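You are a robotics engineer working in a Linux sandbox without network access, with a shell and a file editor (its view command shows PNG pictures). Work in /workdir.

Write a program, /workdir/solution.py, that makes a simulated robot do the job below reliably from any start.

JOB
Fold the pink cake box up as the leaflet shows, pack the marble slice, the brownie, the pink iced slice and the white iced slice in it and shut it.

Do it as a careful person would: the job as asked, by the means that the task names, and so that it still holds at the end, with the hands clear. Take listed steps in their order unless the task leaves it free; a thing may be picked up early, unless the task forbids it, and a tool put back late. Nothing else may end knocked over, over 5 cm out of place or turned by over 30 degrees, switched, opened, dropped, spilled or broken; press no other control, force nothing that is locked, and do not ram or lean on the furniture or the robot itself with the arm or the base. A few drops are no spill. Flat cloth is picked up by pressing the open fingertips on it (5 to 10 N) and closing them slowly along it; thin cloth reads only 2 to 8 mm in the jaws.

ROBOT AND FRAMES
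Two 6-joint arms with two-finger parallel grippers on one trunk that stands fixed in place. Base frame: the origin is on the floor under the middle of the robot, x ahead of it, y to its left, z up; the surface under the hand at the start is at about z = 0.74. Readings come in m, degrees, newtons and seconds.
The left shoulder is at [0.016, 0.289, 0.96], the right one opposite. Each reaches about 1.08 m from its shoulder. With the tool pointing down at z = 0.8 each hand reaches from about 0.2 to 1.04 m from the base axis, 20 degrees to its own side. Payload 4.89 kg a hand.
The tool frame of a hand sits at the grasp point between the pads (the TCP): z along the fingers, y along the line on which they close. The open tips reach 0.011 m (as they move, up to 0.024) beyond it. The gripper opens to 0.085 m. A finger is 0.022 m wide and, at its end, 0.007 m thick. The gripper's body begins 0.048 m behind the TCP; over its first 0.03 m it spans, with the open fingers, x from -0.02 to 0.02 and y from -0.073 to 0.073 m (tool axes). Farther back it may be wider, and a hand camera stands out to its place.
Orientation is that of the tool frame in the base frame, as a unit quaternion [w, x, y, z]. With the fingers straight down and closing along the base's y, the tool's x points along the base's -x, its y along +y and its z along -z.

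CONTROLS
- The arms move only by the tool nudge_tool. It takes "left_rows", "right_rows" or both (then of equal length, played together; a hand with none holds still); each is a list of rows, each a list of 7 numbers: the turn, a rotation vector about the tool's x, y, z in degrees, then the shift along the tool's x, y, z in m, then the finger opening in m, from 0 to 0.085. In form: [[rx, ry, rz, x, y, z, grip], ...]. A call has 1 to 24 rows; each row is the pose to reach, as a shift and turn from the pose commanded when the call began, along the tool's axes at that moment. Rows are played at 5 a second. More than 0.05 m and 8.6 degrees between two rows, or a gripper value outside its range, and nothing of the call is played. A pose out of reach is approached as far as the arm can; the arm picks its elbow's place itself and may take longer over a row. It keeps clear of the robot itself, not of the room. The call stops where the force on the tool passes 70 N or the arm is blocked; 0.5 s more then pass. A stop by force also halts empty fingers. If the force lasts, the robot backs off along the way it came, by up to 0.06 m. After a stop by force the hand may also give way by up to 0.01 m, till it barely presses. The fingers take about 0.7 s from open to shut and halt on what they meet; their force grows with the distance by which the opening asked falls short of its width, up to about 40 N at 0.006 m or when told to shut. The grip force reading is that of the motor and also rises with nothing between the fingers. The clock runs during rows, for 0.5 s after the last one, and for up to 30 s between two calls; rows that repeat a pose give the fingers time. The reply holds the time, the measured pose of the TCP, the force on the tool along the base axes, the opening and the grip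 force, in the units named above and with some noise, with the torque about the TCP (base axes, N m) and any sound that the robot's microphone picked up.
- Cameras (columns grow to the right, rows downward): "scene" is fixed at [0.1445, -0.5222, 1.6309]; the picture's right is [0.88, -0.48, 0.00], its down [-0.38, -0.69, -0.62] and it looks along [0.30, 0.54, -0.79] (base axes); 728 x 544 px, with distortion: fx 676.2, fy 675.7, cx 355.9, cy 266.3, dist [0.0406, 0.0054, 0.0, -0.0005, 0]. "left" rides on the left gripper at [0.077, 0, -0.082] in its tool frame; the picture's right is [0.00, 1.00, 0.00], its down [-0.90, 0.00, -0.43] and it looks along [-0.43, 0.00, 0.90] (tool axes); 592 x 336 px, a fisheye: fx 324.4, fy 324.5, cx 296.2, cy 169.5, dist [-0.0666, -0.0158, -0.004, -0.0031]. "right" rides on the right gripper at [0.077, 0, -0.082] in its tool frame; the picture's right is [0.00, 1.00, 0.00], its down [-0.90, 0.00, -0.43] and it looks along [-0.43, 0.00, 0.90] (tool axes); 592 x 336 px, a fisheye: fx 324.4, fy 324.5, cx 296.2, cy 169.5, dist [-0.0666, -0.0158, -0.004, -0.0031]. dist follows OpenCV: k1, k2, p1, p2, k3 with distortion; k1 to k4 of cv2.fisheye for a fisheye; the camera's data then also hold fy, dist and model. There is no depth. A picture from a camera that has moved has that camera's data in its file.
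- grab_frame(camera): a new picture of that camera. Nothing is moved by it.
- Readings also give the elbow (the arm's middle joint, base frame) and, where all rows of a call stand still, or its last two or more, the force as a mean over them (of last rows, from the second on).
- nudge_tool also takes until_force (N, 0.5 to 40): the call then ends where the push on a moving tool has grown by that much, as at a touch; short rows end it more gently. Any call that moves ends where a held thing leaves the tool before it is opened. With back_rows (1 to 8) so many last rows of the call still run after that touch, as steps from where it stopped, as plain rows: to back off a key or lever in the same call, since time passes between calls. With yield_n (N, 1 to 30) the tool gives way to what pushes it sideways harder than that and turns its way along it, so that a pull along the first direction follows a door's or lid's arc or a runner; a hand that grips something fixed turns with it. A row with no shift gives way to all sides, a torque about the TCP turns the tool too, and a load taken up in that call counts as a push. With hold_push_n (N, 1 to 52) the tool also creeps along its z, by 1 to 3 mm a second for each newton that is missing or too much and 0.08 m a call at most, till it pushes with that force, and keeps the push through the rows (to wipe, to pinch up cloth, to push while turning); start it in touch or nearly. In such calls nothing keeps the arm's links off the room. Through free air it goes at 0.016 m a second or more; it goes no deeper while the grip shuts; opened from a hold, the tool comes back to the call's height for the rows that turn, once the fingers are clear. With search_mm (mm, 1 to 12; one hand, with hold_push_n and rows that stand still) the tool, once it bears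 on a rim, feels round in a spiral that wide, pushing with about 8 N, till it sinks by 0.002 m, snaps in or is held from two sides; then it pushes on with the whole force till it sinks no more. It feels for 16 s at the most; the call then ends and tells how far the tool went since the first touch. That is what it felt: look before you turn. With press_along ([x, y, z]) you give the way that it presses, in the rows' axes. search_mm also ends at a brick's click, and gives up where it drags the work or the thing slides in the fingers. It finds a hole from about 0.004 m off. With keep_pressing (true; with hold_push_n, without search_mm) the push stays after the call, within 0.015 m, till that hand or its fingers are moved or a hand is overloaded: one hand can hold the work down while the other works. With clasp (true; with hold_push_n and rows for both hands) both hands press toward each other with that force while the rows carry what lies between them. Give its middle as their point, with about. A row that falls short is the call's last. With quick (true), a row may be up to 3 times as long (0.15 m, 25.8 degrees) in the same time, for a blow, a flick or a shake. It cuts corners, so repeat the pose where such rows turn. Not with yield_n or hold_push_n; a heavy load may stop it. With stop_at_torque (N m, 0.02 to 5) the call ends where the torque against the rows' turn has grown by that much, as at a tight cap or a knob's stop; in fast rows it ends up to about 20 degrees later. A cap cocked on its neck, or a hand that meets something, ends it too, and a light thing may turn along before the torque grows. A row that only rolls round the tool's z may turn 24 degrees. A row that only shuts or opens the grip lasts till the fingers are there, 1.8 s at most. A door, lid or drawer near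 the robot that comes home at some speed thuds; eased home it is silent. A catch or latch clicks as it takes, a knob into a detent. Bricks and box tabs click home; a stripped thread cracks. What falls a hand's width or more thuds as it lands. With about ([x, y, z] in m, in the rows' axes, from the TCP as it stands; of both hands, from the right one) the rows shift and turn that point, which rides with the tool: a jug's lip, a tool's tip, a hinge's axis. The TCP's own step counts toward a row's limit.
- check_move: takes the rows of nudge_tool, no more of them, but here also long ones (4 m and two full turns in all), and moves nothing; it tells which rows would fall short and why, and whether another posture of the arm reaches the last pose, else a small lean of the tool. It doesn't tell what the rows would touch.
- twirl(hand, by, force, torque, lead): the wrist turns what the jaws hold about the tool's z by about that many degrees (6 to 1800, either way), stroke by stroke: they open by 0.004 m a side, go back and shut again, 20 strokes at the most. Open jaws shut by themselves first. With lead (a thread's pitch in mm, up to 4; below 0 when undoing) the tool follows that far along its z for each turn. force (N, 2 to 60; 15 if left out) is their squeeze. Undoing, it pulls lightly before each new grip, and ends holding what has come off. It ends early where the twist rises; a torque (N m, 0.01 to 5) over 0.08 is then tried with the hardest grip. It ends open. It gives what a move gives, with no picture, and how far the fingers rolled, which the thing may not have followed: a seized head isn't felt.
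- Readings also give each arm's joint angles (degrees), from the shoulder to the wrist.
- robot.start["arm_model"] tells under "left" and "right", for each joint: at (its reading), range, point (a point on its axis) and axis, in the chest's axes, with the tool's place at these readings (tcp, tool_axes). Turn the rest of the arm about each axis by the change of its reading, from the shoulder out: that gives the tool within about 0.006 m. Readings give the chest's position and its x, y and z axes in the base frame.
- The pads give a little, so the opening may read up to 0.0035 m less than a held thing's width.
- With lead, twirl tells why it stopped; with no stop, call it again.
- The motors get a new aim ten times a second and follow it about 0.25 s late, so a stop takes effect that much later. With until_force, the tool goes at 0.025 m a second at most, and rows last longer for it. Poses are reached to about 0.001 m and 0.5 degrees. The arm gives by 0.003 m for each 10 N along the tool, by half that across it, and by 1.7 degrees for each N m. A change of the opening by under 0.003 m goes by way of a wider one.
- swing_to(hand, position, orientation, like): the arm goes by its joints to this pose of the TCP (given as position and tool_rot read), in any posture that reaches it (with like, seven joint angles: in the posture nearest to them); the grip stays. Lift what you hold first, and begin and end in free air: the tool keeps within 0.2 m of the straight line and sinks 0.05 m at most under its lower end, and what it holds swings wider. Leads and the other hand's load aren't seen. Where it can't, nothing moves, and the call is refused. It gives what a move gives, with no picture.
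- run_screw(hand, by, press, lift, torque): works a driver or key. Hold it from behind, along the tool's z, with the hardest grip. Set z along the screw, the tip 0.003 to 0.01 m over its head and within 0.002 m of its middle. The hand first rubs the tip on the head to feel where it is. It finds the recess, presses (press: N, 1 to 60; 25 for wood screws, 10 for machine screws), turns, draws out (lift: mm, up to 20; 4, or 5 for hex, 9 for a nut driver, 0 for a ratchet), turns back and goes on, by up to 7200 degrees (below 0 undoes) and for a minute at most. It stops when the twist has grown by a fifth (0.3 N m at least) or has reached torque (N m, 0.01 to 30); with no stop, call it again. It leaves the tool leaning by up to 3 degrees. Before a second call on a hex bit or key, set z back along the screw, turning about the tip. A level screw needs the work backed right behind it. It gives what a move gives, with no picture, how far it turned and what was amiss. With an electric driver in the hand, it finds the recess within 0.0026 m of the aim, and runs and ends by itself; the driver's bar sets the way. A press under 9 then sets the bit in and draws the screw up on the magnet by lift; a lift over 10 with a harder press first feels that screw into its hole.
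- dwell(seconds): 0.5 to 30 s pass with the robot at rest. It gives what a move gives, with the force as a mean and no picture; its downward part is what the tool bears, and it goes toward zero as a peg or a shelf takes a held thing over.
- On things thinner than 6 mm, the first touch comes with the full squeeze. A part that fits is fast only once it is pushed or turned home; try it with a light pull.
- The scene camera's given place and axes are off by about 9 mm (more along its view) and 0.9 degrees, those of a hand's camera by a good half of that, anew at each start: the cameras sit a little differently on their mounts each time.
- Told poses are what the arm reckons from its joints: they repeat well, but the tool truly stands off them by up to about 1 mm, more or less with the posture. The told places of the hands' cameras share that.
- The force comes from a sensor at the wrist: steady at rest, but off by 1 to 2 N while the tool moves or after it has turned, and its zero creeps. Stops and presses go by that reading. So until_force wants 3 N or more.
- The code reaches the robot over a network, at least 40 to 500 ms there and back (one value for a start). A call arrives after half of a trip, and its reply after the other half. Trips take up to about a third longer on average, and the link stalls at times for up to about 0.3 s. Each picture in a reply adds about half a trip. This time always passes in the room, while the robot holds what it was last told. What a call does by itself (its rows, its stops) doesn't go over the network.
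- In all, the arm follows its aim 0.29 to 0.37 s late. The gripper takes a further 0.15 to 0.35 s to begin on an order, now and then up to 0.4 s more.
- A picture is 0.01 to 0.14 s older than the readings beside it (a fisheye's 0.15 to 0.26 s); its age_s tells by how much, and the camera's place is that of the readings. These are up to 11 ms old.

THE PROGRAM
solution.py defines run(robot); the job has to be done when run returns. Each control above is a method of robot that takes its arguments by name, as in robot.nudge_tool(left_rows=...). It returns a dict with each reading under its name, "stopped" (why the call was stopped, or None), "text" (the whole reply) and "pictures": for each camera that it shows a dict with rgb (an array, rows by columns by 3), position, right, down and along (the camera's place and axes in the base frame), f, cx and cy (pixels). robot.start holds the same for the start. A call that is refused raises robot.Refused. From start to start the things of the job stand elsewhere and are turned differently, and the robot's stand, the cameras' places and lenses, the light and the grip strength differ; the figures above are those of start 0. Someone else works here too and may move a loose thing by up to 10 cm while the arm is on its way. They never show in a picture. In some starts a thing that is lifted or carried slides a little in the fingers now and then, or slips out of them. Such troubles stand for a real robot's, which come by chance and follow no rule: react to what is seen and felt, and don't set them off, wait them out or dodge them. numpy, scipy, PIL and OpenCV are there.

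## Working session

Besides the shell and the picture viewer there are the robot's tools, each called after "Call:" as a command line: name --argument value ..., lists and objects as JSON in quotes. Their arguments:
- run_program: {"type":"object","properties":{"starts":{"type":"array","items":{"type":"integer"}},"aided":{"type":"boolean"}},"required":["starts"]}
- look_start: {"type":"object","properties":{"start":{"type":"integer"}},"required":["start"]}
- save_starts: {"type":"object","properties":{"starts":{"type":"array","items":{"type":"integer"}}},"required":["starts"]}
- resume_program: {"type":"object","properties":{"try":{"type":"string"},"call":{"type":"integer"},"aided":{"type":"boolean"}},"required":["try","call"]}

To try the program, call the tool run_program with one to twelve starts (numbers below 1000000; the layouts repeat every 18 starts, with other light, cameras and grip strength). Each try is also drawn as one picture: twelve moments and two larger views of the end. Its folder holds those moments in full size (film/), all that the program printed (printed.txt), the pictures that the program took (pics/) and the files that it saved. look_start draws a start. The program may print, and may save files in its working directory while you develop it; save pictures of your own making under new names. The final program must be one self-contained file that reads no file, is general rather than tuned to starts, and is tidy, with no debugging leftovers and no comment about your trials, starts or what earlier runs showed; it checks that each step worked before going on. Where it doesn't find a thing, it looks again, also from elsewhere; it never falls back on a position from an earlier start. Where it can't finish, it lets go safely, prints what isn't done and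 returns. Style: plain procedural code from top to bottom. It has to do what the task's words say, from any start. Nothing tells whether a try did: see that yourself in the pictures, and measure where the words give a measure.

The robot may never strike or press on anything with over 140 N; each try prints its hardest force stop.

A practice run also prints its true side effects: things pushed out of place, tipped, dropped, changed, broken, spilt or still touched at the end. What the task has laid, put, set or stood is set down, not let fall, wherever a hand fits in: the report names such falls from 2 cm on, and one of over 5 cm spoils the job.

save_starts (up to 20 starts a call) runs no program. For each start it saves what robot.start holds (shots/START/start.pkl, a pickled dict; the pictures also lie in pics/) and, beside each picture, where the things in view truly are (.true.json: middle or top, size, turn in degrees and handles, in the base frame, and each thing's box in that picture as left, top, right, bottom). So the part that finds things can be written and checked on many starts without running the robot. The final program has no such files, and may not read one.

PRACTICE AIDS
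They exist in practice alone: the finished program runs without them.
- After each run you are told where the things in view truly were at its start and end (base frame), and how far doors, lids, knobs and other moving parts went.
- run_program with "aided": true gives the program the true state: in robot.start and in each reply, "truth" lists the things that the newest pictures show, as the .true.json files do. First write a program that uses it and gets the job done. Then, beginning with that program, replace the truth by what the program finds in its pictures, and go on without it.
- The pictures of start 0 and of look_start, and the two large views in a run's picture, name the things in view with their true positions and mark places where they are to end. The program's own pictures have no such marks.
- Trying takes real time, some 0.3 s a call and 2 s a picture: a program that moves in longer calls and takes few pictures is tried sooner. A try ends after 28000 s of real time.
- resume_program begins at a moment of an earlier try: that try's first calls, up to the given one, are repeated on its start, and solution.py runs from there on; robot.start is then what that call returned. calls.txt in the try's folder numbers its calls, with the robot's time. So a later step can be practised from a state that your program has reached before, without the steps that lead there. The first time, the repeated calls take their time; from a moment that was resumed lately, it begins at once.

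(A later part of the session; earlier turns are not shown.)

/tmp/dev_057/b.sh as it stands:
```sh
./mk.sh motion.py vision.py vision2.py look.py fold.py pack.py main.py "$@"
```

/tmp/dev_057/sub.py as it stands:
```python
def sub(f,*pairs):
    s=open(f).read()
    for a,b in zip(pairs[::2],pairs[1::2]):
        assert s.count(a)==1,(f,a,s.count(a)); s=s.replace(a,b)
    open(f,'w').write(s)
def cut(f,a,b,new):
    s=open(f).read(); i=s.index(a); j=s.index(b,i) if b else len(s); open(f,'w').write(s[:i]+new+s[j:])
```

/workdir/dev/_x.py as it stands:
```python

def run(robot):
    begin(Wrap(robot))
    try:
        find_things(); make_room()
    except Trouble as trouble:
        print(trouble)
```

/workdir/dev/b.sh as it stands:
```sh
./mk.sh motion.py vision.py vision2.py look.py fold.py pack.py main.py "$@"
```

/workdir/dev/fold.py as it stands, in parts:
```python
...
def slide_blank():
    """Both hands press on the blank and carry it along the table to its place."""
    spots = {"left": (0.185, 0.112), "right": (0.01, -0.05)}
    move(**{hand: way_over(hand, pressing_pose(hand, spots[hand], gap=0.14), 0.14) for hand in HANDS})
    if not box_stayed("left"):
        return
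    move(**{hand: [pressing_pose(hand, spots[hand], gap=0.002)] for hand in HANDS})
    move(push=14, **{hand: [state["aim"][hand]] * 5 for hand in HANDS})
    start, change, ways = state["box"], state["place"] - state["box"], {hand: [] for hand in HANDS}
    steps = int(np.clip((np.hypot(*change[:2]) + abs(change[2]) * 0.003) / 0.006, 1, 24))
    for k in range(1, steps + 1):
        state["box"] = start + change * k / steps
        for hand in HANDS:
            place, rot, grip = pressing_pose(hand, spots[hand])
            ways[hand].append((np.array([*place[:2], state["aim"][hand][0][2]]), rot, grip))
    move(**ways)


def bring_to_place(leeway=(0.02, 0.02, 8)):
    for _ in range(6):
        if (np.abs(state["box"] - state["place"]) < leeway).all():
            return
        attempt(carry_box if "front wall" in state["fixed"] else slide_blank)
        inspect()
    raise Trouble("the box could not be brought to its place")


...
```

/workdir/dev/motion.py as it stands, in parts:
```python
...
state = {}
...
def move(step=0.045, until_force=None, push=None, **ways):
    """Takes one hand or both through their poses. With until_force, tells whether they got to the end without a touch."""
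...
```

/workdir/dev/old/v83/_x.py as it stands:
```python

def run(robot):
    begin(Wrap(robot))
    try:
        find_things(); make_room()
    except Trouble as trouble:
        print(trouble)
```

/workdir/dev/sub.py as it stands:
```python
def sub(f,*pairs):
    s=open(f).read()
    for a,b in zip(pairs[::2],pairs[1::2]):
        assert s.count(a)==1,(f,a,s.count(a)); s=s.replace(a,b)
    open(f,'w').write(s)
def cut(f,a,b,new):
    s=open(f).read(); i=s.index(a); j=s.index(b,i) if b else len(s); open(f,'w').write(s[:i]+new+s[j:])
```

View /workdir/w/end.png

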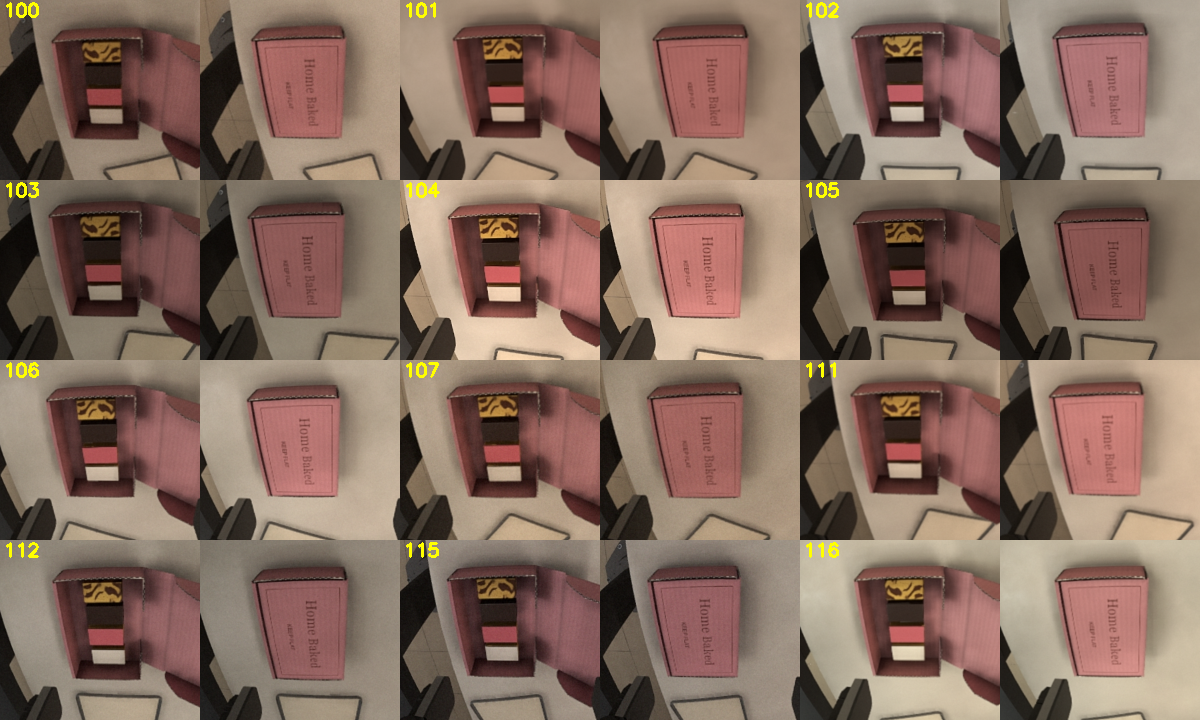

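```bash
cd /workdir/dev; ./b.sh dbg.py _x.py
```

```text
(no output)
```

Call:
run_program --starts '[106]' --aided true

```text
start 106: the program ran to its end; ended at 100 s after 67 calls; force stops 0; side effects: none; picture: runs/096_start106/film.png
truly, at the start (base frame, m): pink cake box middle [0.357, 0.141, 0.741], turned -58.0 degrees; marble slice middle [0.343, -0.175, 0.755], turned -115.0 degrees; pink cake box inside top [0.358, 0.142, 0.742], turned -58.0 degrees; brownie middle [0.307, -0.251, 0.755], turned -115.0 degrees; pink iced slice middle [0.397, -0.294, 0.755], turned -115.0 degrees; white iced slice middle [0.433, -0.218, 0.755], turned -115.0 degrees; pink cake box right lid wing middle [0.57, 0.141, 0.741], turned to 0.0 degrees (shut 90.0, open 0.0); pink cake box right back ear middle [0.497, 0.085, 0.741], turned to 0.0 degrees (shut 90.0, open 0.0); pink cake box lid middle [0.508, 0.234, 0.741], turned to -0.0 degrees (shut 90.0, open 0.0); pink cake box back wall middle [0.434, 0.189, 0.741], turned to -0.0 degrees (shut 90.0, open 0.0); pink cake box right side middle [0.42, 0.037, 0.741], turned to -0.0 degrees (shut 90.0, open 0.0); pink cake box lid flap middle [0.579, 0.278, 0.741], turned to -0.0 degrees (shut 90.0, open 0.0); pink cake box right front ear middle [0.342, -0.01, 0.741], turned to -0.0 degrees (shut 90.0, open 0.0); pink cake box left lid wing middle [0.452, 0.332, 0.741], turned to 0.0 degrees (shut 90.0, open 0.0); box leaflet middle [0.851, 0.223, 0.873], turned -92.0 degrees; pink cake box left back ear middle [0.369, 0.292, 0.741], turned to 0.0 degrees (shut 90.0, open 0.0)
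truly, at the end (base frame, m): pink cake box middle [0.415, 0.14, 0.741], turned -87.0 degrees; marble slice middle [0.343, -0.175, 0.755], turned -115.0 degrees; pink cake box inside top [0.416, 0.14, 0.742], turned -87.0 degrees; brownie middle [0.307, -0.251, 0.755], turned -115.0 degrees; pink iced slice middle [0.397, -0.294, 0.755], turned -115.0 degrees; white iced slice middle [0.433, -0.218, 0.755], turned -115.0 degrees; pink cake box right back ear middle [0.511, 0.023, 0.741], turned to 0.2 degrees (shut 90.0, open 0.0); pink cake box right side middle [0.421, 0.018, 0.741], turned to 0.1 degrees (shut 90.0, open 0.0); pink cake box left back ear middle [0.498, 0.266, 0.741], turned to 0.2 degrees (shut 90.0, open 0.0); pink cake box left side middle [0.409, 0.261, 0.741], turned to 0.2 degrees (shut 90.0, open 0.0); pink cake box back wall middle [0.506, 0.144, 0.741], turned to 0.0 degrees (shut 90.0, open 0.0); pink cake box left lid wing middle [0.59, 0.261, 0.741], turned to 0.0 degrees (shut 90.0, open 0.0); pink cake box right lid wing middle [0.602, 0.037, 0.741], turned to 0.2 degrees (shut 90.0, open 0.0); pink cake box right front ear middle [0.33, 0.013, 0.741], turned to 0.0 degrees (shut 90.0, open 0.0); pink cake box left front ear middle [0.317, 0.256, 0.741], turned to 0.0 degrees (shut 90.0, open 0.0); pink cake box lid middle [0.592, 0.149, 0.741], turned to -0.0 degrees (shut 90.0, open 0.0)
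truly, parts that move: pink cake box right lid wing turns from 90 (shut) to 0 (open) degrees: 0 at the start, 0 to 0.2 on the way, 0.2 at the end; pink cake box right back ear turns from 90 (shut) to 0 (open) degrees: 0 at the start, 0 to 0.2 on the way, 0.2 at the end; pink cake box lid turns from 90 (shut) to 0 (open) degrees: -0 at the start, -0 to -0 on the way, -0 at the end; pink cake box back wall turns from 90 (shut) to 0 (open) degrees: -0 at the start, -0 to -0 on the way, 0 at the end; pink cake box right side turns from 90 (shut) to 0 (open) degrees: -0 at the start, -0 to 0.1 on the way, 0.1 at the end; pink cake box lid flap turns from 90 (shut) to 0 (open) degrees: -0 at the start, -0 to 0.2 on the way, 0.2 at the end; pink cake box right front ear turns from 90 (shut) to 0 (open) degrees: -0 at the start, -0 to -0 on the way, 0 at the end; pink cake box left lid wing turns from 90 (shut) to 0 (open) degrees: 0 at the start, 0 to 0.2 on the way, 0 at the end
```

```bash
cd /workdir/dev; ./b.sh; cd ../runs; grep -A60 "^3[1-9] " 096_start106/log.txt | grep -E "slide_blank t|MATCH 2" | grep -v ",14[01]\.[0-9]\]" | cut -c1-170 | sed 's/ |.*box=/ box=/; s/g0.0 //g; s/bring_to_place.slide_blank//'
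```

```text
   MATCH 2 True [522,522] [0.3576,0.1413,31.6188] true at [-0.7,0.1] 
34  t49 L[184.8,111.9,3.2] Fl[-5,3,4] R[10.1,-50.0,3.3] |
35  t51 L[185.2,112.3,1.9] Fl[-7,4,15] R[10.3,-49.7,0.9] Fr[-7,-2,14] |
36  t57 L[183.1,112.2,1.9] Fl[-14,4,18] R[9.0,-50.3,0.8] Fr[-6,-1,13] box=[-12,0,1]/12/t0
   MATCH 2 True [531,530] [0.4066,0.1392,11.5164] true at [-0.5,0.9] 
43  t66 L[184.9,111.4,3.9] Fl[-8,0,5] R[10.0,-50.3,4.1] Fr[-3,-1,0] |
44  t68 L[184.8,111.6,1.8] Fl[-10,1,14] R[9.7,-50.3,0.7] Fr[-5,-3,13] |
45  t70 L[183.5,113.0,2.2] Fl[-12,4,16] R[10.1,-49.0,0.8] Fr[-3,-1,14] box=[-7,0,1]/8/t0
   MATCH 2 True [555,555] [0.4117,0.1395,7.8144] true at [-0.6,0.6] 
52  t80 L[184.0,111.9,4.5] Fl[-8,0,5] R[10.0,-49.9,4.0] |
53  t82 L[183.7,111.8,2.0] Fl[-10,1,14] R[10.0,-49.8,1.0] Fr[-5,-3,14] |
54  t83 L[182.5,112.9,2.0] Fl[-13,3,16] R[10.4,-49.9,0.7] Fr[-1,-2,13] box=[-4,-1,1]/5/t0
   MATCH 2 True [555,555] [0.4146,0.1388,4.8453] true at [-1.5,0.4] 
61  t92 L[184.8,111.6,3.9] Fl[-9,-1,5] R[9.5,-49.8,3.8] |
62  t94 L[185.0,111.7,2.0] Fl[-11,1,14] R[9.5,-49.9,1.1] Fr[-5,-3,14] |
63  t95 L[182.3,113.6,1.7] Fl[-13,3,16] R[11.1,-49.8,1.1] Fr[-2,-2,13] box=[-3,0,1]/3/t0
   MATCH 2 True [553,553] [0.4161,0.1391,3.0304] true at [-1.1,0.9] 
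```

```bash
cd /workdir/dev; python3 - <<'E'
from sub import sub
sub('fold.py','move(push=14, **{hand: [state["aim"][hand]] * 5','move(push=24, **{hand: [state["aim"][hand]] * 5')
E
./b.sh dbg.py _x.py
```

```text
(no output)
```

Call:
run_program --starts '[106]' --aided true

```text
start 106: the program ran to its end; ended at 59 s after 40 calls; force stops 0; side effects: none; picture: runs/097_start106/film.png
truly, at the start (base frame, m): pink cake box middle [0.357, 0.141, 0.741], turned -58.0 degrees; marble slice middle [0.343, -0.175, 0.755], turned -115.0 degrees; pink cake box inside top [0.358, 0.142, 0.742], turned -58.0 degrees; brownie middle [0.307, -0.251, 0.755], turned -115.0 degrees; pink iced slice middle [0.397, -0.294, 0.755], turned -115.0 degrees; white iced slice middle [0.433, -0.218, 0.755], turned -115.0 degrees; pink cake box right lid wing middle [0.57, 0.141, 0.741], turned to 0.0 degrees (shut 90.0, open 0.0); pink cake box right back ear middle [0.497, 0.085, 0.741], turned to 0.0 degrees (shut 90.0, open 0.0); pink cake box lid middle [0.508, 0.234, 0.741], turned to -0.0 degrees (shut 90.0, open 0.0); pink cake box back wall middle [0.434, 0.189, 0.741], turned to -0.0 degrees (shut 90.0, open 0.0); pink cake box right side middle [0.42, 0.037, 0.741], turned to -0.0 degrees (shut 90.0, open 0.0); pink cake box lid flap middle [0.579, 0.278, 0.741], turned to -0.0 degrees (shut 90.0, open 0.0); pink cake box right front ear middle [0.342, -0.01, 0.741], turned to -0.0 degrees (shut 90.0, open 0.0); pink cake box left lid wing middle [0.452, 0.332, 0.741], turned to 0.0 degrees (shut 90.0, open 0.0); box leaflet middle [0.851, 0.223, 0.873], turned -92.0 degrees; pink cake box left back ear middle [0.369, 0.292, 0.741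], turned to 0.0 degrees (shut 90.0, open 0.0)
truly, at the end (base frame, m): pink cake box middle [0.411, 0.14, 0.741], turned -87.0 degrees; marble slice middle [0.343, -0.175, 0.755], turned -115.0 degrees; pink cake box inside top [0.412, 0.14, 0.742], turned -87.0 degrees; brownie middle [0.307, -0.251, 0.755], turned -115.0 degrees; pink iced slice middle [0.397, -0.294, 0.755], turned -115.0 degrees; white iced slice middle [0.433, -0.218, 0.755], turned -115.0 degrees; pink cake box right back ear middle [0.508, 0.023, 0.741], turned to 0.3 degrees (shut 90.0, open 0.0); pink cake box left back ear middle [0.494, 0.266, 0.741], turned to 0.2 degrees (shut 90.0, open 0.0); pink cake box right side middle [0.418, 0.018, 0.741], turned to 0.2 degrees (shut 90.0, open 0.0); pink cake box left side middle [0.405, 0.262, 0.741], turned to 0.2 degrees (shut 90.0, open 0.0); pink cake box back wall middle [0.502, 0.145, 0.741], turned to 0.0 degrees (shut 90.0, open 0.0); pink cake box left lid wing middle [0.586, 0.262, 0.741], turned to -0.0 degrees (shut 90.0, open 0.0); pink cake box right lid wing middle [0.598, 0.038, 0.741], turned to 0.4 degrees (shut 90.0, open 0.0); pink cake box right front ear middle [0.326, 0.013, 0.741], turned to 0.0 degrees (shut 90.0, open 0.0); pink cake box left front ear middle [0.313, 0.256, 0.741], turned to 0.0 degrees (shut 90.0, open 0.0); pink cake box lid middle [0.589, 0.149, 0.741], turned to -0.0 degrees (shut 90.0, open 0.0)
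truly, parts that move: pink cake box right lid wing turns from 90 (shut) to 0 (open) degrees: 0 at the start, 0 to 0.4 on the way, 0.4 at the end; pink cake box right back ear turns from 90 (shut) to 0 (open) degrees: 0 at the start, 0 to 0.3 on the way, 0.3 at the end; pink cake box lid turns from 90 (shut) to 0 (open) degrees: -0 at the start, -0.1 to -0 on the way, -0 at the end; pink cake box back wall turns from 90 (shut) to 0 (open) degrees: -0 at the start, -0 to 0.1 on the way, 0 at the end; pink cake box right side turns from 90 (shut) to 0 (open) degrees: -0 at the start, -0 to 0.2 on the way, 0.2 at the end; pink cake box lid flap turns from 90 (shut) to 0 (open) degrees: -0 at the start, -0 to 0.3 on the way, 0.3 at the end; pink cake box right front ear turns from 90 (shut) to 0 (open) degrees: -0 at the start, -0 to -0 on the way, 0 at the end; pink cake box left lid wing turns from 90 (shut) to 0 (open) degrees: 0 at the start, -0.1 to 0 on the way, -0 at the end
```

```bash
cd /workdir/dev; ./b.sh; cd ../runs; grep -A60 "^3[1-9] " 097_start106/log.txt | grep -E "slide_blank t|MATCH 2" | grep -v ",14[01]\.[0-9]\]" | cut -c1-170 | sed 's/ |.*box=/ box=/; s/g0.0 //g; s/bring_to_place.slide_blank//'
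```

```text
   MATCH 2 True [521,521] [0.3578,0.1414,31.6491] true at [-0.9,0.1] 
34  t47 L[184.9,111.6,4.3] Fl[-5,2,4] R[9.8,-49.7,2.9] Fr[-3,0,-1] |
35  t49 L[185.2,111.6,1.7] Fl[-8,4,23] R[10.2,-49.9,0.7] Fr[-10,-2,25] | lw=-0
36  t55 L[182.6,114.6,1.7] Fl[-15,7,24] R[9.8,-50.1,0.6] Fr[-5,-4,24] box=[-5,0,1]/3/t0 lw=0 lid=-0
   MATCH 2 True [555,555] [0.4123,0.1391,3.138] true at [-1.3,1.0] 
```

```bash
cd /workdir/dev; python3 - <<'E'
from sub import sub
sub('fold.py','''def bring_to_place(leeway=(0.02, 0.02, 8)):
    for _ in range(6):''','''def bring_to_place(leeway=(0.02, 0.02, 8)):
    for _ in range(8):''')
E
./b.sh; diff old/v83/solution.py ../solution.py; mkdir -p old/v84; cp *.py ../solution.py old/v84/; grep -c "truth\|pickle\|Wrap" ../solution.py; md5sum ../solution.py
```

```text
659c659
<     move(push=14, **{hand: [state["aim"][hand]] * 5 for hand in HANDS})
---
>     move(push=24, **{hand: [state["aim"][hand]] * 5 for hand in HANDS})
671c671
<     for _ in range(6):
---
>     for _ in range(8):
0
a696decc6e7371a95a3120b5e84494f6  ../solution.py
```

Call:
run_program --starts '[124,125,126,127,128,129,130,131,132,133,134,135]'

```text
start 124: the program ran to its end; ended at 562 s after 315 calls; force stops 1, the hardest at 70 N; side effects: none; picture: runs/098_start124/film.png
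truly, at the start (base frame, m): pink cake box middle [0.357, 0.141, 0.741], turned -58.0 degrees; marble slice middle [0.343, -0.175, 0.755], turned -115.0 degrees; pink cake box inside top [0.358, 0.142, 0.742], turned -58.0 degrees; brownie middle [0.307, -0.251, 0.755], turned -115.0 degrees; pink iced slice middle [0.397, -0.294, 0.755], turned -115.0 degrees; white iced slice middle [0.433, -0.218, 0.755], turned -115.0 degrees; pink cake box right lid wing middle [0.57, 0.141, 0.741], turned to 0.0 degrees (shut 90.0, open 0.0); box leaflet middle [0.851, 0.223, 0.873], turned -92.0 degrees; pink cake box lid flap middle [0.579, 0.278, 0.741], turned to -0.0 degrees (shut 90.0, open 0.0); pink cake box lid middle [0.508, 0.234, 0.741], turned to -0.0 degrees (shut 90.0, open 0.0); pink cake box right back ear middle [0.497, 0.085, 0.741], turned to 0.0 degrees (shut 90.0, open 0.0); cake finger tray middle [0.37, -0.234, 0.745], turned -115.0 degrees; pink cake box back wall middle [0.434, 0.189, 0.741], turned to -0.0 degrees (shut 90.0, open 0.0); pink cake box left lid wing middle [0.452, 0.332, 0.741], turned to 0.0 degrees (shut 90.0, open 0.0); pink cake box right side middle [0.42, 0.037, 0.741], turned to -0.0 degrees (shut 90.0, open 0.0); pink cake box left back ear middle [0.369, 0.292, 0.741], turned to 0.0 degrees (shut 90.0, open 0.0)
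truly, at the end (base frame, m): pink cake box right lid wing middle [0.425, 0.048, 0.773], turned to 92.9 degrees (shut 90.0, open 0.0); pink cake box left lid wing middle [0.417, 0.231, 0.773], turned to 93.5 degrees (shut 90.0, open 0.0); pink cake box lid middle [0.425, 0.14, 0.792], turned to 92.7 degrees (shut 90.0, open 0.0); pink cake box right side middle [0.423, 0.044, 0.767], turned to 89.5 degrees (shut 90.0, open 0.0); pink cake box left side middle [0.415, 0.236, 0.767], turned to 89.5 degrees (shut 90.0, open 0.0); pink cake box wall top middle [0.356, 0.137, 0.793], turned to 86.3 degrees (shut 90.0, open 0.0); pink cake box back wall middle [0.485, 0.143, 0.767], turned to 87.7 degrees (shut 90.0, open 0.0); pink cake box inner wall middle [0.359, 0.137, 0.768], turned to 92.9 degrees (shut 90.0, open 0.0); pink cake box front wall middle [0.354, 0.137, 0.767], turned to 89.5 degrees (shut 90.0, open 0.0); cake finger tray middle [0.37, -0.234, 0.745], turned -115.0 degrees; box leaflet middle [0.851, 0.223, 0.873], turned -92.0 degrees
truly, parts that move: pink cake box right lid wing turns from 90 (shut) to 0 (open) degrees: 0 at the start, 0 to 160.2 on the way, 92.9 at the end; pink cake box lid flap turns from 90 (shut) to 0 (open) degrees: -0 at the start, -0 to 126 on the way, 87.1 at the end; pink cake box lid turns from 90 (shut) to 0 (open) degrees: -0 at the start, -1.5 to 93 on the way, 92.7 at the end; pink cake box right back ear turns from 90 (shut) to 0 (open) degrees: 0 at the start, -6.5 to 156.8 on the way, 89.5 at the end; pink cake box back wall turns from 90 (shut) to 0 (open) degrees: -0 at the start, -2.3 to 87.7 on the way, 87.7 at the end; pink cake box left lid wing turns from 90 (shut) to 0 (open) degrees: 0 at the start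, -0.1 to 160.8 on the way, 93.5 at the end; pink cake box right side turns from 90 (shut) to 0 (open) degrees: -0 at the start, -0 to 140.9 on the way, 89.5 at the end; pink cake box left back ear turns from 90 (shut) to 0 (open) degrees: 0 at the start, -10.4 to 157.2 on the way, 89.5 at the end

start 125: the program ran to its end; ended at 658 s after 327 calls; force stops 0; side effects: none; picture: runs/098_start125/film.png
truly, at the start (base frame, m): pink cake box middle [0.43, 0.182, 0.741], turned -115.0 degrees; marble slice middle [0.378, -0.184, 0.755], turned -33.0 degrees; pink cake box inside top [0.431, 0.181, 0.742], turned -115.0 degrees; brownie middle [0.449, -0.23, 0.755], turned -33.0 degrees; pink iced slice middle [0.504, -0.147, 0.755], turned -33.0 degrees; white iced slice middle [0.433, -0.101, 0.755], turned -33.0 degrees; pink cake box left lid wing middle [0.641, 0.206, 0.741], turned to 0.0 degrees (shut 90.0, open 0.0); pink cake box lid middle [0.591, 0.106, 0.741], turned to 0.0 degrees (shut 90.0, open 0.0); pink cake box left back ear middle [0.563, 0.254, 0.741], turned to 0.0 degrees (shut 90.0, open 0.0); pink cake box lid flap middle [0.666, 0.071, 0.741], turned to -0.0 degrees (shut 90.0, open 0.0); pink cake box back wall middle [0.512, 0.143, 0.741], turned to -0.0 degrees (shut 90.0, open 0.0); box leaflet middle [0.903, 0.251, 0.873], turned -88.0 degrees; pink cake box left side middle [0.482, 0.292, 0.741], turned to -0.0 degrees (shut 90.0, open 0.0); pink cake box right lid wing middle [0.546, 0.003, 0.741], turned to 0.0 degrees (shut 90.0, open 0.0); pink cake box right back ear middle [0.459, 0.033, 0.741], turned to 0.0 degrees (shut 90.0, open 0.0); cake finger tray middle [0.441, -0.166, 0.745], turned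 -33.0 degrees
truly, at the end (base frame, m): pink cake box right lid wing middle [0.421, 0.077, 0.774], turned to 93.6 degrees (shut 90.0, open 0.0); pink cake box left lid wing middle [0.423, 0.26, 0.774], turned to 92.6 degrees (shut 90.0, open 0.0); pink cake box lid middle [0.425, 0.168, 0.793], turned to 92.1 degrees (shut 90.0, open 0.0); pink cake box right side middle [0.419, 0.072, 0.767], turned to 89.4 degrees (shut 90.0, open 0.0); pink cake box left side middle [0.421, 0.264, 0.767], turned to 89.4 degrees (shut 90.0, open 0.0); pink cake box back wall middle [0.485, 0.168, 0.767], turned to 87.7 degrees (shut 90.0, open 0.0); pink cake box wall top middle [0.357, 0.168, 0.793], turned to 84.3 degrees (shut 90.0, open 0.0); pink cake box inner wall middle [0.36, 0.168, 0.768], turned to 94.9 degrees (shut 90.0, open 0.0); pink cake box front wall middle [0.355, 0.168, 0.767], turned to 89.5 degrees (shut 90.0, open 0.0); cake finger tray middle [0.441, -0.166, 0.745], turned -33.0 degrees
truly, parts that move: pink cake box left lid wing turns from 90 (shut) to 0 (open) degrees: 0 at the start, -0.2 to 158.5 on the way, 92.6 at the end; pink cake box lid turns from 90 (shut) to 0 (open) degrees: 0 at the start, -0.9 to 92.4 on the way, 92.1 at the end; pink cake box left back ear turns from 90 (shut) to 0 (open) degrees: 0 at the start, -9.7 to 158 on the way, 89.5 at the end; pink cake box lid flap turns from 90 (shut) to 0 (open) degrees: -0 at the start, -0.2 to 125.6 on the way, 87.7 at the end; pink cake box back wall turns from 90 (shut) to 0 (open) degrees: -0 at the start, -2.4 to 87.7 on the way, 87.7 at the end; pink cake box left side turns from 90 (shut) to 0 (open) degrees: -0 at the start, -0 to 142.5 on the way, 89.4 at the end; pink cake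 box right lid wing turns from 90 (shut) to 0 (open) degrees: 0 at the start, 0 to 160.2 on the way, 93.6 at the end; pink cake box right back ear turns from 90 (shut) to 0 (open) degrees: 0 at the start, -6.6 to 155.1 on the way, 89.5 at the end

start 126: the program ran to its end; ended at 605 s after 312 calls; force stops 0; side effects: none; picture: runs/098_start126/film.png
truly, at the start (base frame, m): pink cake box middle [0.409, 0.124, 0.741], turned -104.0 degrees; marble slice middle [0.393, -0.274, 0.755], turned -45.0 degrees; pink cake box inside top [0.41, 0.124, 0.742], turned -104.0 degrees; brownie middle [0.453, -0.333, 0.755], turned -45.0 degrees; pink iced slice middle [0.523, -0.262, 0.755], turned -45.0 degrees; white iced slice middle [0.463, -0.203, 0.755], turned -45.0 degrees; pink cake box lid middle [0.581, 0.08, 0.741], turned to -0.0 degrees (shut 90.0, open 0.0); pink cake box back wall middle [0.497, 0.102, 0.741], turned to -0.0 degrees (shut 90.0, open 0.0); pink cake box lid flap middle [0.662, 0.059, 0.741], turned to -0.0 degrees (shut 90.0, open 0.0); pink cake box right lid wing middle [0.556, -0.029, 0.741], turned to 0.0 degrees (shut 90.0, open 0.0); pink cake box left lid wing middle [0.612, 0.188, 0.741], turned to 0.0 degrees (shut 90.0, open 0.0); pink cake box right back ear middle [0.466, -0.016, 0.741], turned to 0.0 degrees (shut 90.0, open 0.0); pink cake box left back ear middle [0.527, 0.22, 0.741], turned to 0.0 degrees (shut 90.0, open 0.0); pink cake box right side middle [0.379, 0.006, 0.741], turned to 0.0 degrees (shut 90.0, open 0.0); pink cake box left side middle [0.44, 0.243, 0.741], turned to -0.0 degrees (shut 90.0, open 0.0); cake finger tray middle [0.458, -0.268, 0.745], turned -45.0 degrees
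truly, at the end (base frame, m): pink cake box middle [0.42, 0.141, 0.741], turned -90.0 degrees; pink cake box right lid wing middle [0.421, 0.05, 0.775], turned to 94.1 degrees (shut 90.0, open 0.0); pink cake box left lid wing middle [0.422, 0.232, 0.775], turned to 92.9 degrees (shut 90.0, open 0.0); pink cake box lid middle [0.425, 0.141, 0.794], turned to 91.1 degrees (shut 90.0, open 0.0); pink cake box right side middle [0.419, 0.045, 0.767], turned to 89.4 degrees (shut 90.0, open 0.0); pink cake box left side middle [0.42, 0.237, 0.767], turned to 89.4 degrees (shut 90.0, open 0.0); pink cake box back wall middle [0.485, 0.141, 0.767], turned to 87.6 degrees (shut 90.0, open 0.0); pink cake box wall top middle [0.357, 0.141, 0.793], turned to 84.6 degrees (shut 90.0, open 0.0); pink cake box lid flap middle [0.363, 0.141, 0.774], turned to 88.6 degrees (shut 90.0, open 0.0); pink cake box inner wall middle [0.36, 0.141, 0.768], turned to 94.6 degrees (shut 90.0, open 0.0); pink cake box front wall middle [0.355, 0.141, 0.767], turned to 89.5 degrees (shut 90.0, open 0.0); cake finger tray middle [0.458, -0.268, 0.745], turned -45.0 degrees
truly, parts that move: pink cake box lid turns from 90 (shut) to 0 (open) degrees: -0 at the start, -0.9 to 92.7 on the way, 91.1 at the end; pink cake box back wall turns from 90 (shut) to 0 (open) degrees: -0 at the start, -2.4 to 87.6 on the way, 87.6 at the end; pink cake box lid flap turns from 90 (shut) to 0 (open) degrees: -0 at the start, -0.1 to 126 on the way, 88.6 at the end; pink cake box right lid wing turns from 90 (shut) to 0 (open) degrees: 0 at the start, 0 to 161.9 on the way, 94.1 at the end; pink cake box left lid wing turns from 90 (shut) to 0 (open) degrees: 0 at the start, -0.1 to 159.4 on the way, 92.9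 at the end; pink cake box right back ear turns from 90 (shut) to 0 (open) degrees: 0 at the start, -7.8 to 156.2 on the way, 89.5 at the end; pink cake box left back ear turns from 90 (shut) to 0 (open) degrees: 0 at the start, -8.7 to 155.6 on the way, 89.5 at the end; pink cake box right side turns from 90 (shut) to 0 (open) degrees: 0 at the start, 0 to 141.5 on the way, 89.4 at the end

start 127: the program ran to its end; ended at 561 s after 303 calls; force stops 0; side effects: none; picture: runs/098_start127/film.png
truly, at the start (base frame, m): pink cake box middle [0.379, 0.144, 0.741], turned -96.0 degrees; marble slice middle [0.378, -0.107, 0.755], turned -161.0 degrees; pink cake box inside top [0.381, 0.143, 0.742], turned -96.0 degrees; brownie middle [0.299, -0.134, 0.755], turned -161.0 degrees; pink iced slice middle [0.331, -0.229, 0.755], turned -161.0 degrees; white iced slice middle [0.411, -0.202, 0.755], turned -161.0 degrees; pink cake box left lid wing middle [0.571, 0.236, 0.741], turned to 0.0 degrees (shut 90.0, open 0.0); box leaflet middle [0.864, 0.23, 0.873], turned -86.0 degrees; pink cake box lid flap middle [0.639, 0.117, 0.741], turned to -0.0 degrees (shut 90.0, open 0.0); pink cake box lid middle [0.556, 0.125, 0.741], turned to 0.0 degrees (shut 90.0, open 0.0); pink cake box left back ear middle [0.481, 0.255, 0.741], turned to 0.0 degrees (shut 90.0, open 0.0); pink cake box back wall middle [0.47, 0.134, 0.741], turned to -0.0 degrees (shut 90.0, open 0.0); pink cake box right lid wing middle [0.548, 0.013, 0.741], turned to 0.0 degrees (shut 90.0, open 0.0); pink cake box left side middle [0.392, 0.265, 0.741], turned to -0.0 degrees (shut 90.0, open 0.0); churn bridge middle [0.531, -0.715, 0.793], turned -90.0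 degrees; pink cake box right back ear middle [0.456, 0.013, 0.741], turned to 0.0 degrees (shut 90.0, open 0.0)
truly, at the end (base frame, m): pink cake box right lid wing middle [0.433, 0.071, 0.773], turned to 94.0 degrees (shut 90.0, open 0.0); pink cake box left lid wing middle [0.441, 0.253, 0.773], turned to 93.7 degrees (shut 90.0, open 0.0); pink cake box lid middle [0.44, 0.162, 0.793], turned to 92.7 degrees (shut 90.0, open 0.0); pink cake box right side middle [0.43, 0.066, 0.767], turned to 89.5 degrees (shut 90.0, open 0.0); pink cake box left side middle [0.439, 0.258, 0.767], turned to 89.5 degrees (shut 90.0, open 0.0); pink cake box back wall middle [0.5, 0.159, 0.767], turned to 87.7 degrees (shut 90.0, open 0.0); pink cake box wall top middle [0.372, 0.165, 0.793], turned to 86.0 degrees (shut 90.0, open 0.0); pink cake box lid flap middle [0.378, 0.165, 0.77], turned to 87.2 degrees (shut 90.0, open 0.0); pink cake box inner wall middle [0.375, 0.165, 0.768], turned to 93.2 degrees (shut 90.0, open 0.0); pink cake box front wall middle [0.37, 0.165, 0.767], turned to 89.5 degrees (shut 90.0, open 0.0); cake finger tray middle [0.355, -0.168, 0.745], turned -161.0 degrees; box leaflet middle [0.864, 0.23, 0.873], turned -86.0 degrees
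truly, parts that move: pink cake box left lid wing turns from 90 (shut) to 0 (open) degrees: 0 at the start, -0.1 to 160.9 on the way, 93.7 at the end; pink cake box lid flap turns from 90 (shut) to 0 (open) degrees: -0 at the start, -0.1 to 124.4 on the way, 87.2 at the end; pink cake box lid turns from 90 (shut) to 0 (open) degrees: 0 at the start, -0.9 to 93 on the way, 92.7 at the end; pink cake box left back ear turns from 90 (shut) to 0 (open) degrees: 0 at the start, -8.3 to 156.1 on the way, 89.5 at the end; pink cake box back wall turns from 90 (shut) to 0 (open) degrees: -0 at the start, -2.4 to 87.7 on the way, 87.7 at the end; pink cake box right lid wing turns from 90 (shut) to 0 (open) degrees: 0 at the start, 0 to 161.5 on the way, 94 at the end; pink cake box left side turns from 90 (shut) to 0 (open) degrees: -0 at the start, -0 to 141.8 on the way, 89.5 at the end; pink cake box right back ear turns from 90 (shut) to 0 (open) degrees: 0 at the start, -9.7 to 157 on the way, 89.5 at the end

start 128: the program ran to its end; ended at 574 s after 312 calls; force stops 0; side effects: none; picture: runs/098_start128/film.png
truly, at the start (base frame, m): pink cake box middle [0.513, 0.165, 0.741], turned -90.0 degrees; marble slice middle [0.541, -0.116, 0.755], turned -173.0 degrees; pink cake box inside top [0.514, 0.165, 0.742], turned -90.0 degrees; brownie middle [0.458, -0.126, 0.755], turned -173.0 degrees; pink iced slice middle [0.469, -0.225, 0.755], turned -173.0 degrees; white iced slice middle [0.553, -0.216, 0.755], turned -173.0 degrees; pink cake box left back ear middle [0.604, 0.287, 0.741], turned to 0.0 degrees (shut 90.0, open 0.0); pink cake box back wall middle [0.604, 0.165, 0.741], turned to -0.0 degrees (shut 90.0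, open 0.0); pink cake box left lid wing middle [0.695, 0.277, 0.741], turned to 0.0 degrees (shut 90.0, open 0.0); pink cake box lid middle [0.691, 0.165, 0.741], turned to 0.0 degrees (shut 90.0, open 0.0); pink cake box left side middle [0.514, 0.288, 0.741], turned to -0.0 degrees (shut 90.0, open 0.0); pink cake box lid flap middle [0.774, 0.164, 0.741], turned to -0.0 degrees (shut 90.0, open 0.0); pink cake box right back ear middle [0.602, 0.043, 0.741], turned to 0.0 degrees (shut 90.0, open 0.0); pink cake box left front ear middle [0.422, 0.288, 0.741], turned to -0.0 degrees (shut 90.0, open 0.0); pink cake box right lid wing middle [0.693, 0.052, 0.741], turned to 0.0 degrees (shut 90.0, open 0.0); pink cake box front wall middle [0.422, 0.166, 0.741], turned to -0.0 degrees (shut 90.0, open 0.0)
truly, at the end (base frame, m): pink cake box right lid wing middle [0.421, 0.053, 0.773], turned to 93.4 degrees (shut 90.0, open 0.0); pink cake box left lid wing middle [0.423, 0.236, 0.773], turned to 93.3 degrees (shut 90.0, open 0.0); pink cake box lid middle [0.425, 0.145, 0.793], turned to 92.3 degrees (shut 90.0, open 0.0); pink cake box right side middle [0.418, 0.049, 0.767], turned to 89.4 degrees (shut 90.0, open 0.0); pink cake box left side middle [0.421, 0.241, 0.767], turned to 89.4 degrees (shut 90.0, open 0.0); pink cake box wall top middle [0.357, 0.146, 0.793], turned to 84.7 degrees (shut 90.0, open 0.0); pink cake box back wall middle [0.485, 0.144, 0.767], turned to 87.7 degrees (shut 90.0, open 0.0); pink cake box inner wall middle [0.36, 0.146, 0.768], turned to 94.5 degrees (shut 90.0, open 0.0); pink cake box front wall middle [0.355, 0.146, 0.767], turned to 89.5 degrees (shut 90.0, open 0.0); cake finger tray middle [0.505, -0.171, 0.745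], turned -173.0 degrees
truly, parts that move: pink cake box left back ear turns from 90 (shut) to 0 (open) degrees: 0 at the start, -10.1 to 157.3 on the way, 89.5 at the end; pink cake box back wall turns from 90 (shut) to 0 (open) degrees: -0 at the start, -2.4 to 87.7 on the way, 87.7 at the end; pink cake box left lid wing turns from 90 (shut) to 0 (open) degrees: 0 at the start, -0.1 to 160 on the way, 93.3 at the end; pink cake box lid turns from 90 (shut) to 0 (open) degrees: 0 at the start, -0.9 to 92.5 on the way, 92.3 at the end; pink cake box left side turns from 90 (shut) to 0 (open) degrees: -0 at the start, -0 to 142.7 on the way, 89.4 at the end; pink cake box lid flap turns from 90 (shut) to 0 (open) degrees: -0 at the start, -0.2 to 124.5 on the way, 87.5 at the end; pink cake box right back ear turns from 90 (shut) to 0 (open) degrees: 0 at the start, -8.2 to 157 on the way, 89.5 at the end; pink cake box left front ear turns from 90 (shut) to 0 (open) degrees: -0 at the start, -10.1 to 148.2 on the way, 89.9 at the end

start 129: the program ran to its end; ended at 592 s after 325 calls; force stops 1, the hardest at 70 N; side effects: none; picture: runs/098_start129/film.png
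truly, at the start (base frame, m): pink cake box middle [0.478, 0.265, 0.741], turned -61.0 degrees; marble slice middle [0.571, -0.137, 0.755], turned 162.0 degrees; pink cake box inside top [0.479, 0.266, 0.742], turned -61.0 degrees; brownie middle [0.492, -0.111, 0.755], turned 162.0 degrees; pink iced slice middle [0.46, -0.206, 0.755], turned 162.0 degrees; white iced slice middle [0.54, -0.232, 0.755], turned 162.0 degrees; pink cake box back wall middle [0.557, 0.309, 0.741], turned to -0.0 degrees (shut 90.0, open 0.0); pink cake box lid middle [0.634, 0.351, 0.741], turned to 0.0 degrees (shut 90.0, open 0.0); pink cake box right back ear middle [0.615, 0.202, 0.741], turned to 0.0 degrees (shut 90.0, open 0.0); pink cake box right lid wing middle [0.69, 0.254, 0.741], turned to 0.0 degrees (shut 90.0, open 0.0); cake finger tray middle [0.516, -0.171, 0.745], turned 162.0 degrees; pink cake box right side middle [0.536, 0.158, 0.741], turned to -0.0 degrees (shut 90.0, open 0.0); pink cake box lid flap middle [0.706, 0.391, 0.741], turned to -0.0 degrees (shut 90.0, open 0.0); pink cake box left back ear middle [0.498, 0.415, 0.741], turned to 0.0 degrees (shut 90.0, open 0.0); pink cake box left lid wing middle [0.583, 0.451, 0.741], turned to 0.0 degrees (shut 90.0, open 0.0); pink cake box left side middle [0.419, 0.373, 0.741], turned to -0.0 degrees (shut 90.0, open 0.0)
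truly, at the end (base frame, m): pink cake box right lid wing middle [0.419, 0.065, 0.774], turned to 93.7 degrees (shut 90.0, open 0.0); pink cake box left lid wing middle [0.421, 0.247, 0.774], turned to 94.3 degrees (shut 90.0, open 0.0); pink cake box lid middle [0.423, 0.156, 0.794], turned to 91.8 degrees (shut 90.0, open 0.0); pink cake box right side middle [0.417, 0.06, 0.767], turned to 89.4 degrees (shut 90.0, open 0.0); pink cake box left side middle [0.419, 0.253, 0.767], turned to 89.4 degrees (shut 90.0, open 0.0); pink cake box back wall middle [0.483, 0.156, 0.767], turned to 87.7 degrees (shut 90.0, open 0.0); pink cake box wall top middle [0.355, 0.157, 0.793], turned to 84.2 degrees (shut 90.0, open 0.0); pink cake box left front ear middle [0.356, 0.224, 0.767], turned to 89.6 degrees (shut 90.0, open 0.0); pink cake box lid flap middle [0.361, 0.157, 0.772], turned to 88.0 degrees (shut 90.0, open 0.0); pink cake box inner wall middle [0.358, 0.157, 0.768], turned to 95.0 degrees (shut 90.0, open 0.0); pink cake box front wall middle [0.353, 0.157, 0.767], turned to 89.5 degrees (shut 90.0, open 0.0); cake finger tray middle [0.516, -0.171, 0.745], turned 162.0 degrees
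truly, parts that move: pink cake box back wall turns from 90 (shut) to 0 (open) degrees: -0 at the start, -2.3 to 87.7 on the way, 87.7 at the end; pink cake box lid turns from 90 (shut) to 0 (open) degrees: 0 at the start, -1.3 to 92.4 on the way, 91.8 at the end; pink cake box right back ear turns from 90 (shut) to 0 (open) degrees: 0 at the start, -7.9 to 156.6 on the way, 89.5 at the end; pink cake box right lid wing turns from 90 (shut) to 0 (open) degrees: 0 at the start, 0 to 161.6 on the way, 93.7 at the end; pink cake box right side turns from 90 (shut) to 0 (open) degrees: -0 at the start, -0 to 141.6 on the way, 89.4 at the end; pink cake box lid flap turns from 90 (shut) to 0 (open) degrees: -0 at the start, -0.1 to 126 on the way, 88 at the end; pink cake box left back ear turns from 90 (shut) to 0 (open) degrees: 0 at the start, -8.8 to 155.7 on the way, 89.5 at the end; pink cake box left lid wing turns from 90 (shut) to 0 (open) degrees: 0 at the start, -0.1 to 161.8 on the way, 94.3 at the end

start 130: the program ran to its end; ended at 605 s after 329 calls; force stops 2, the hardest at 70 N; side effects: none; picture: runs/098_start130/film.png
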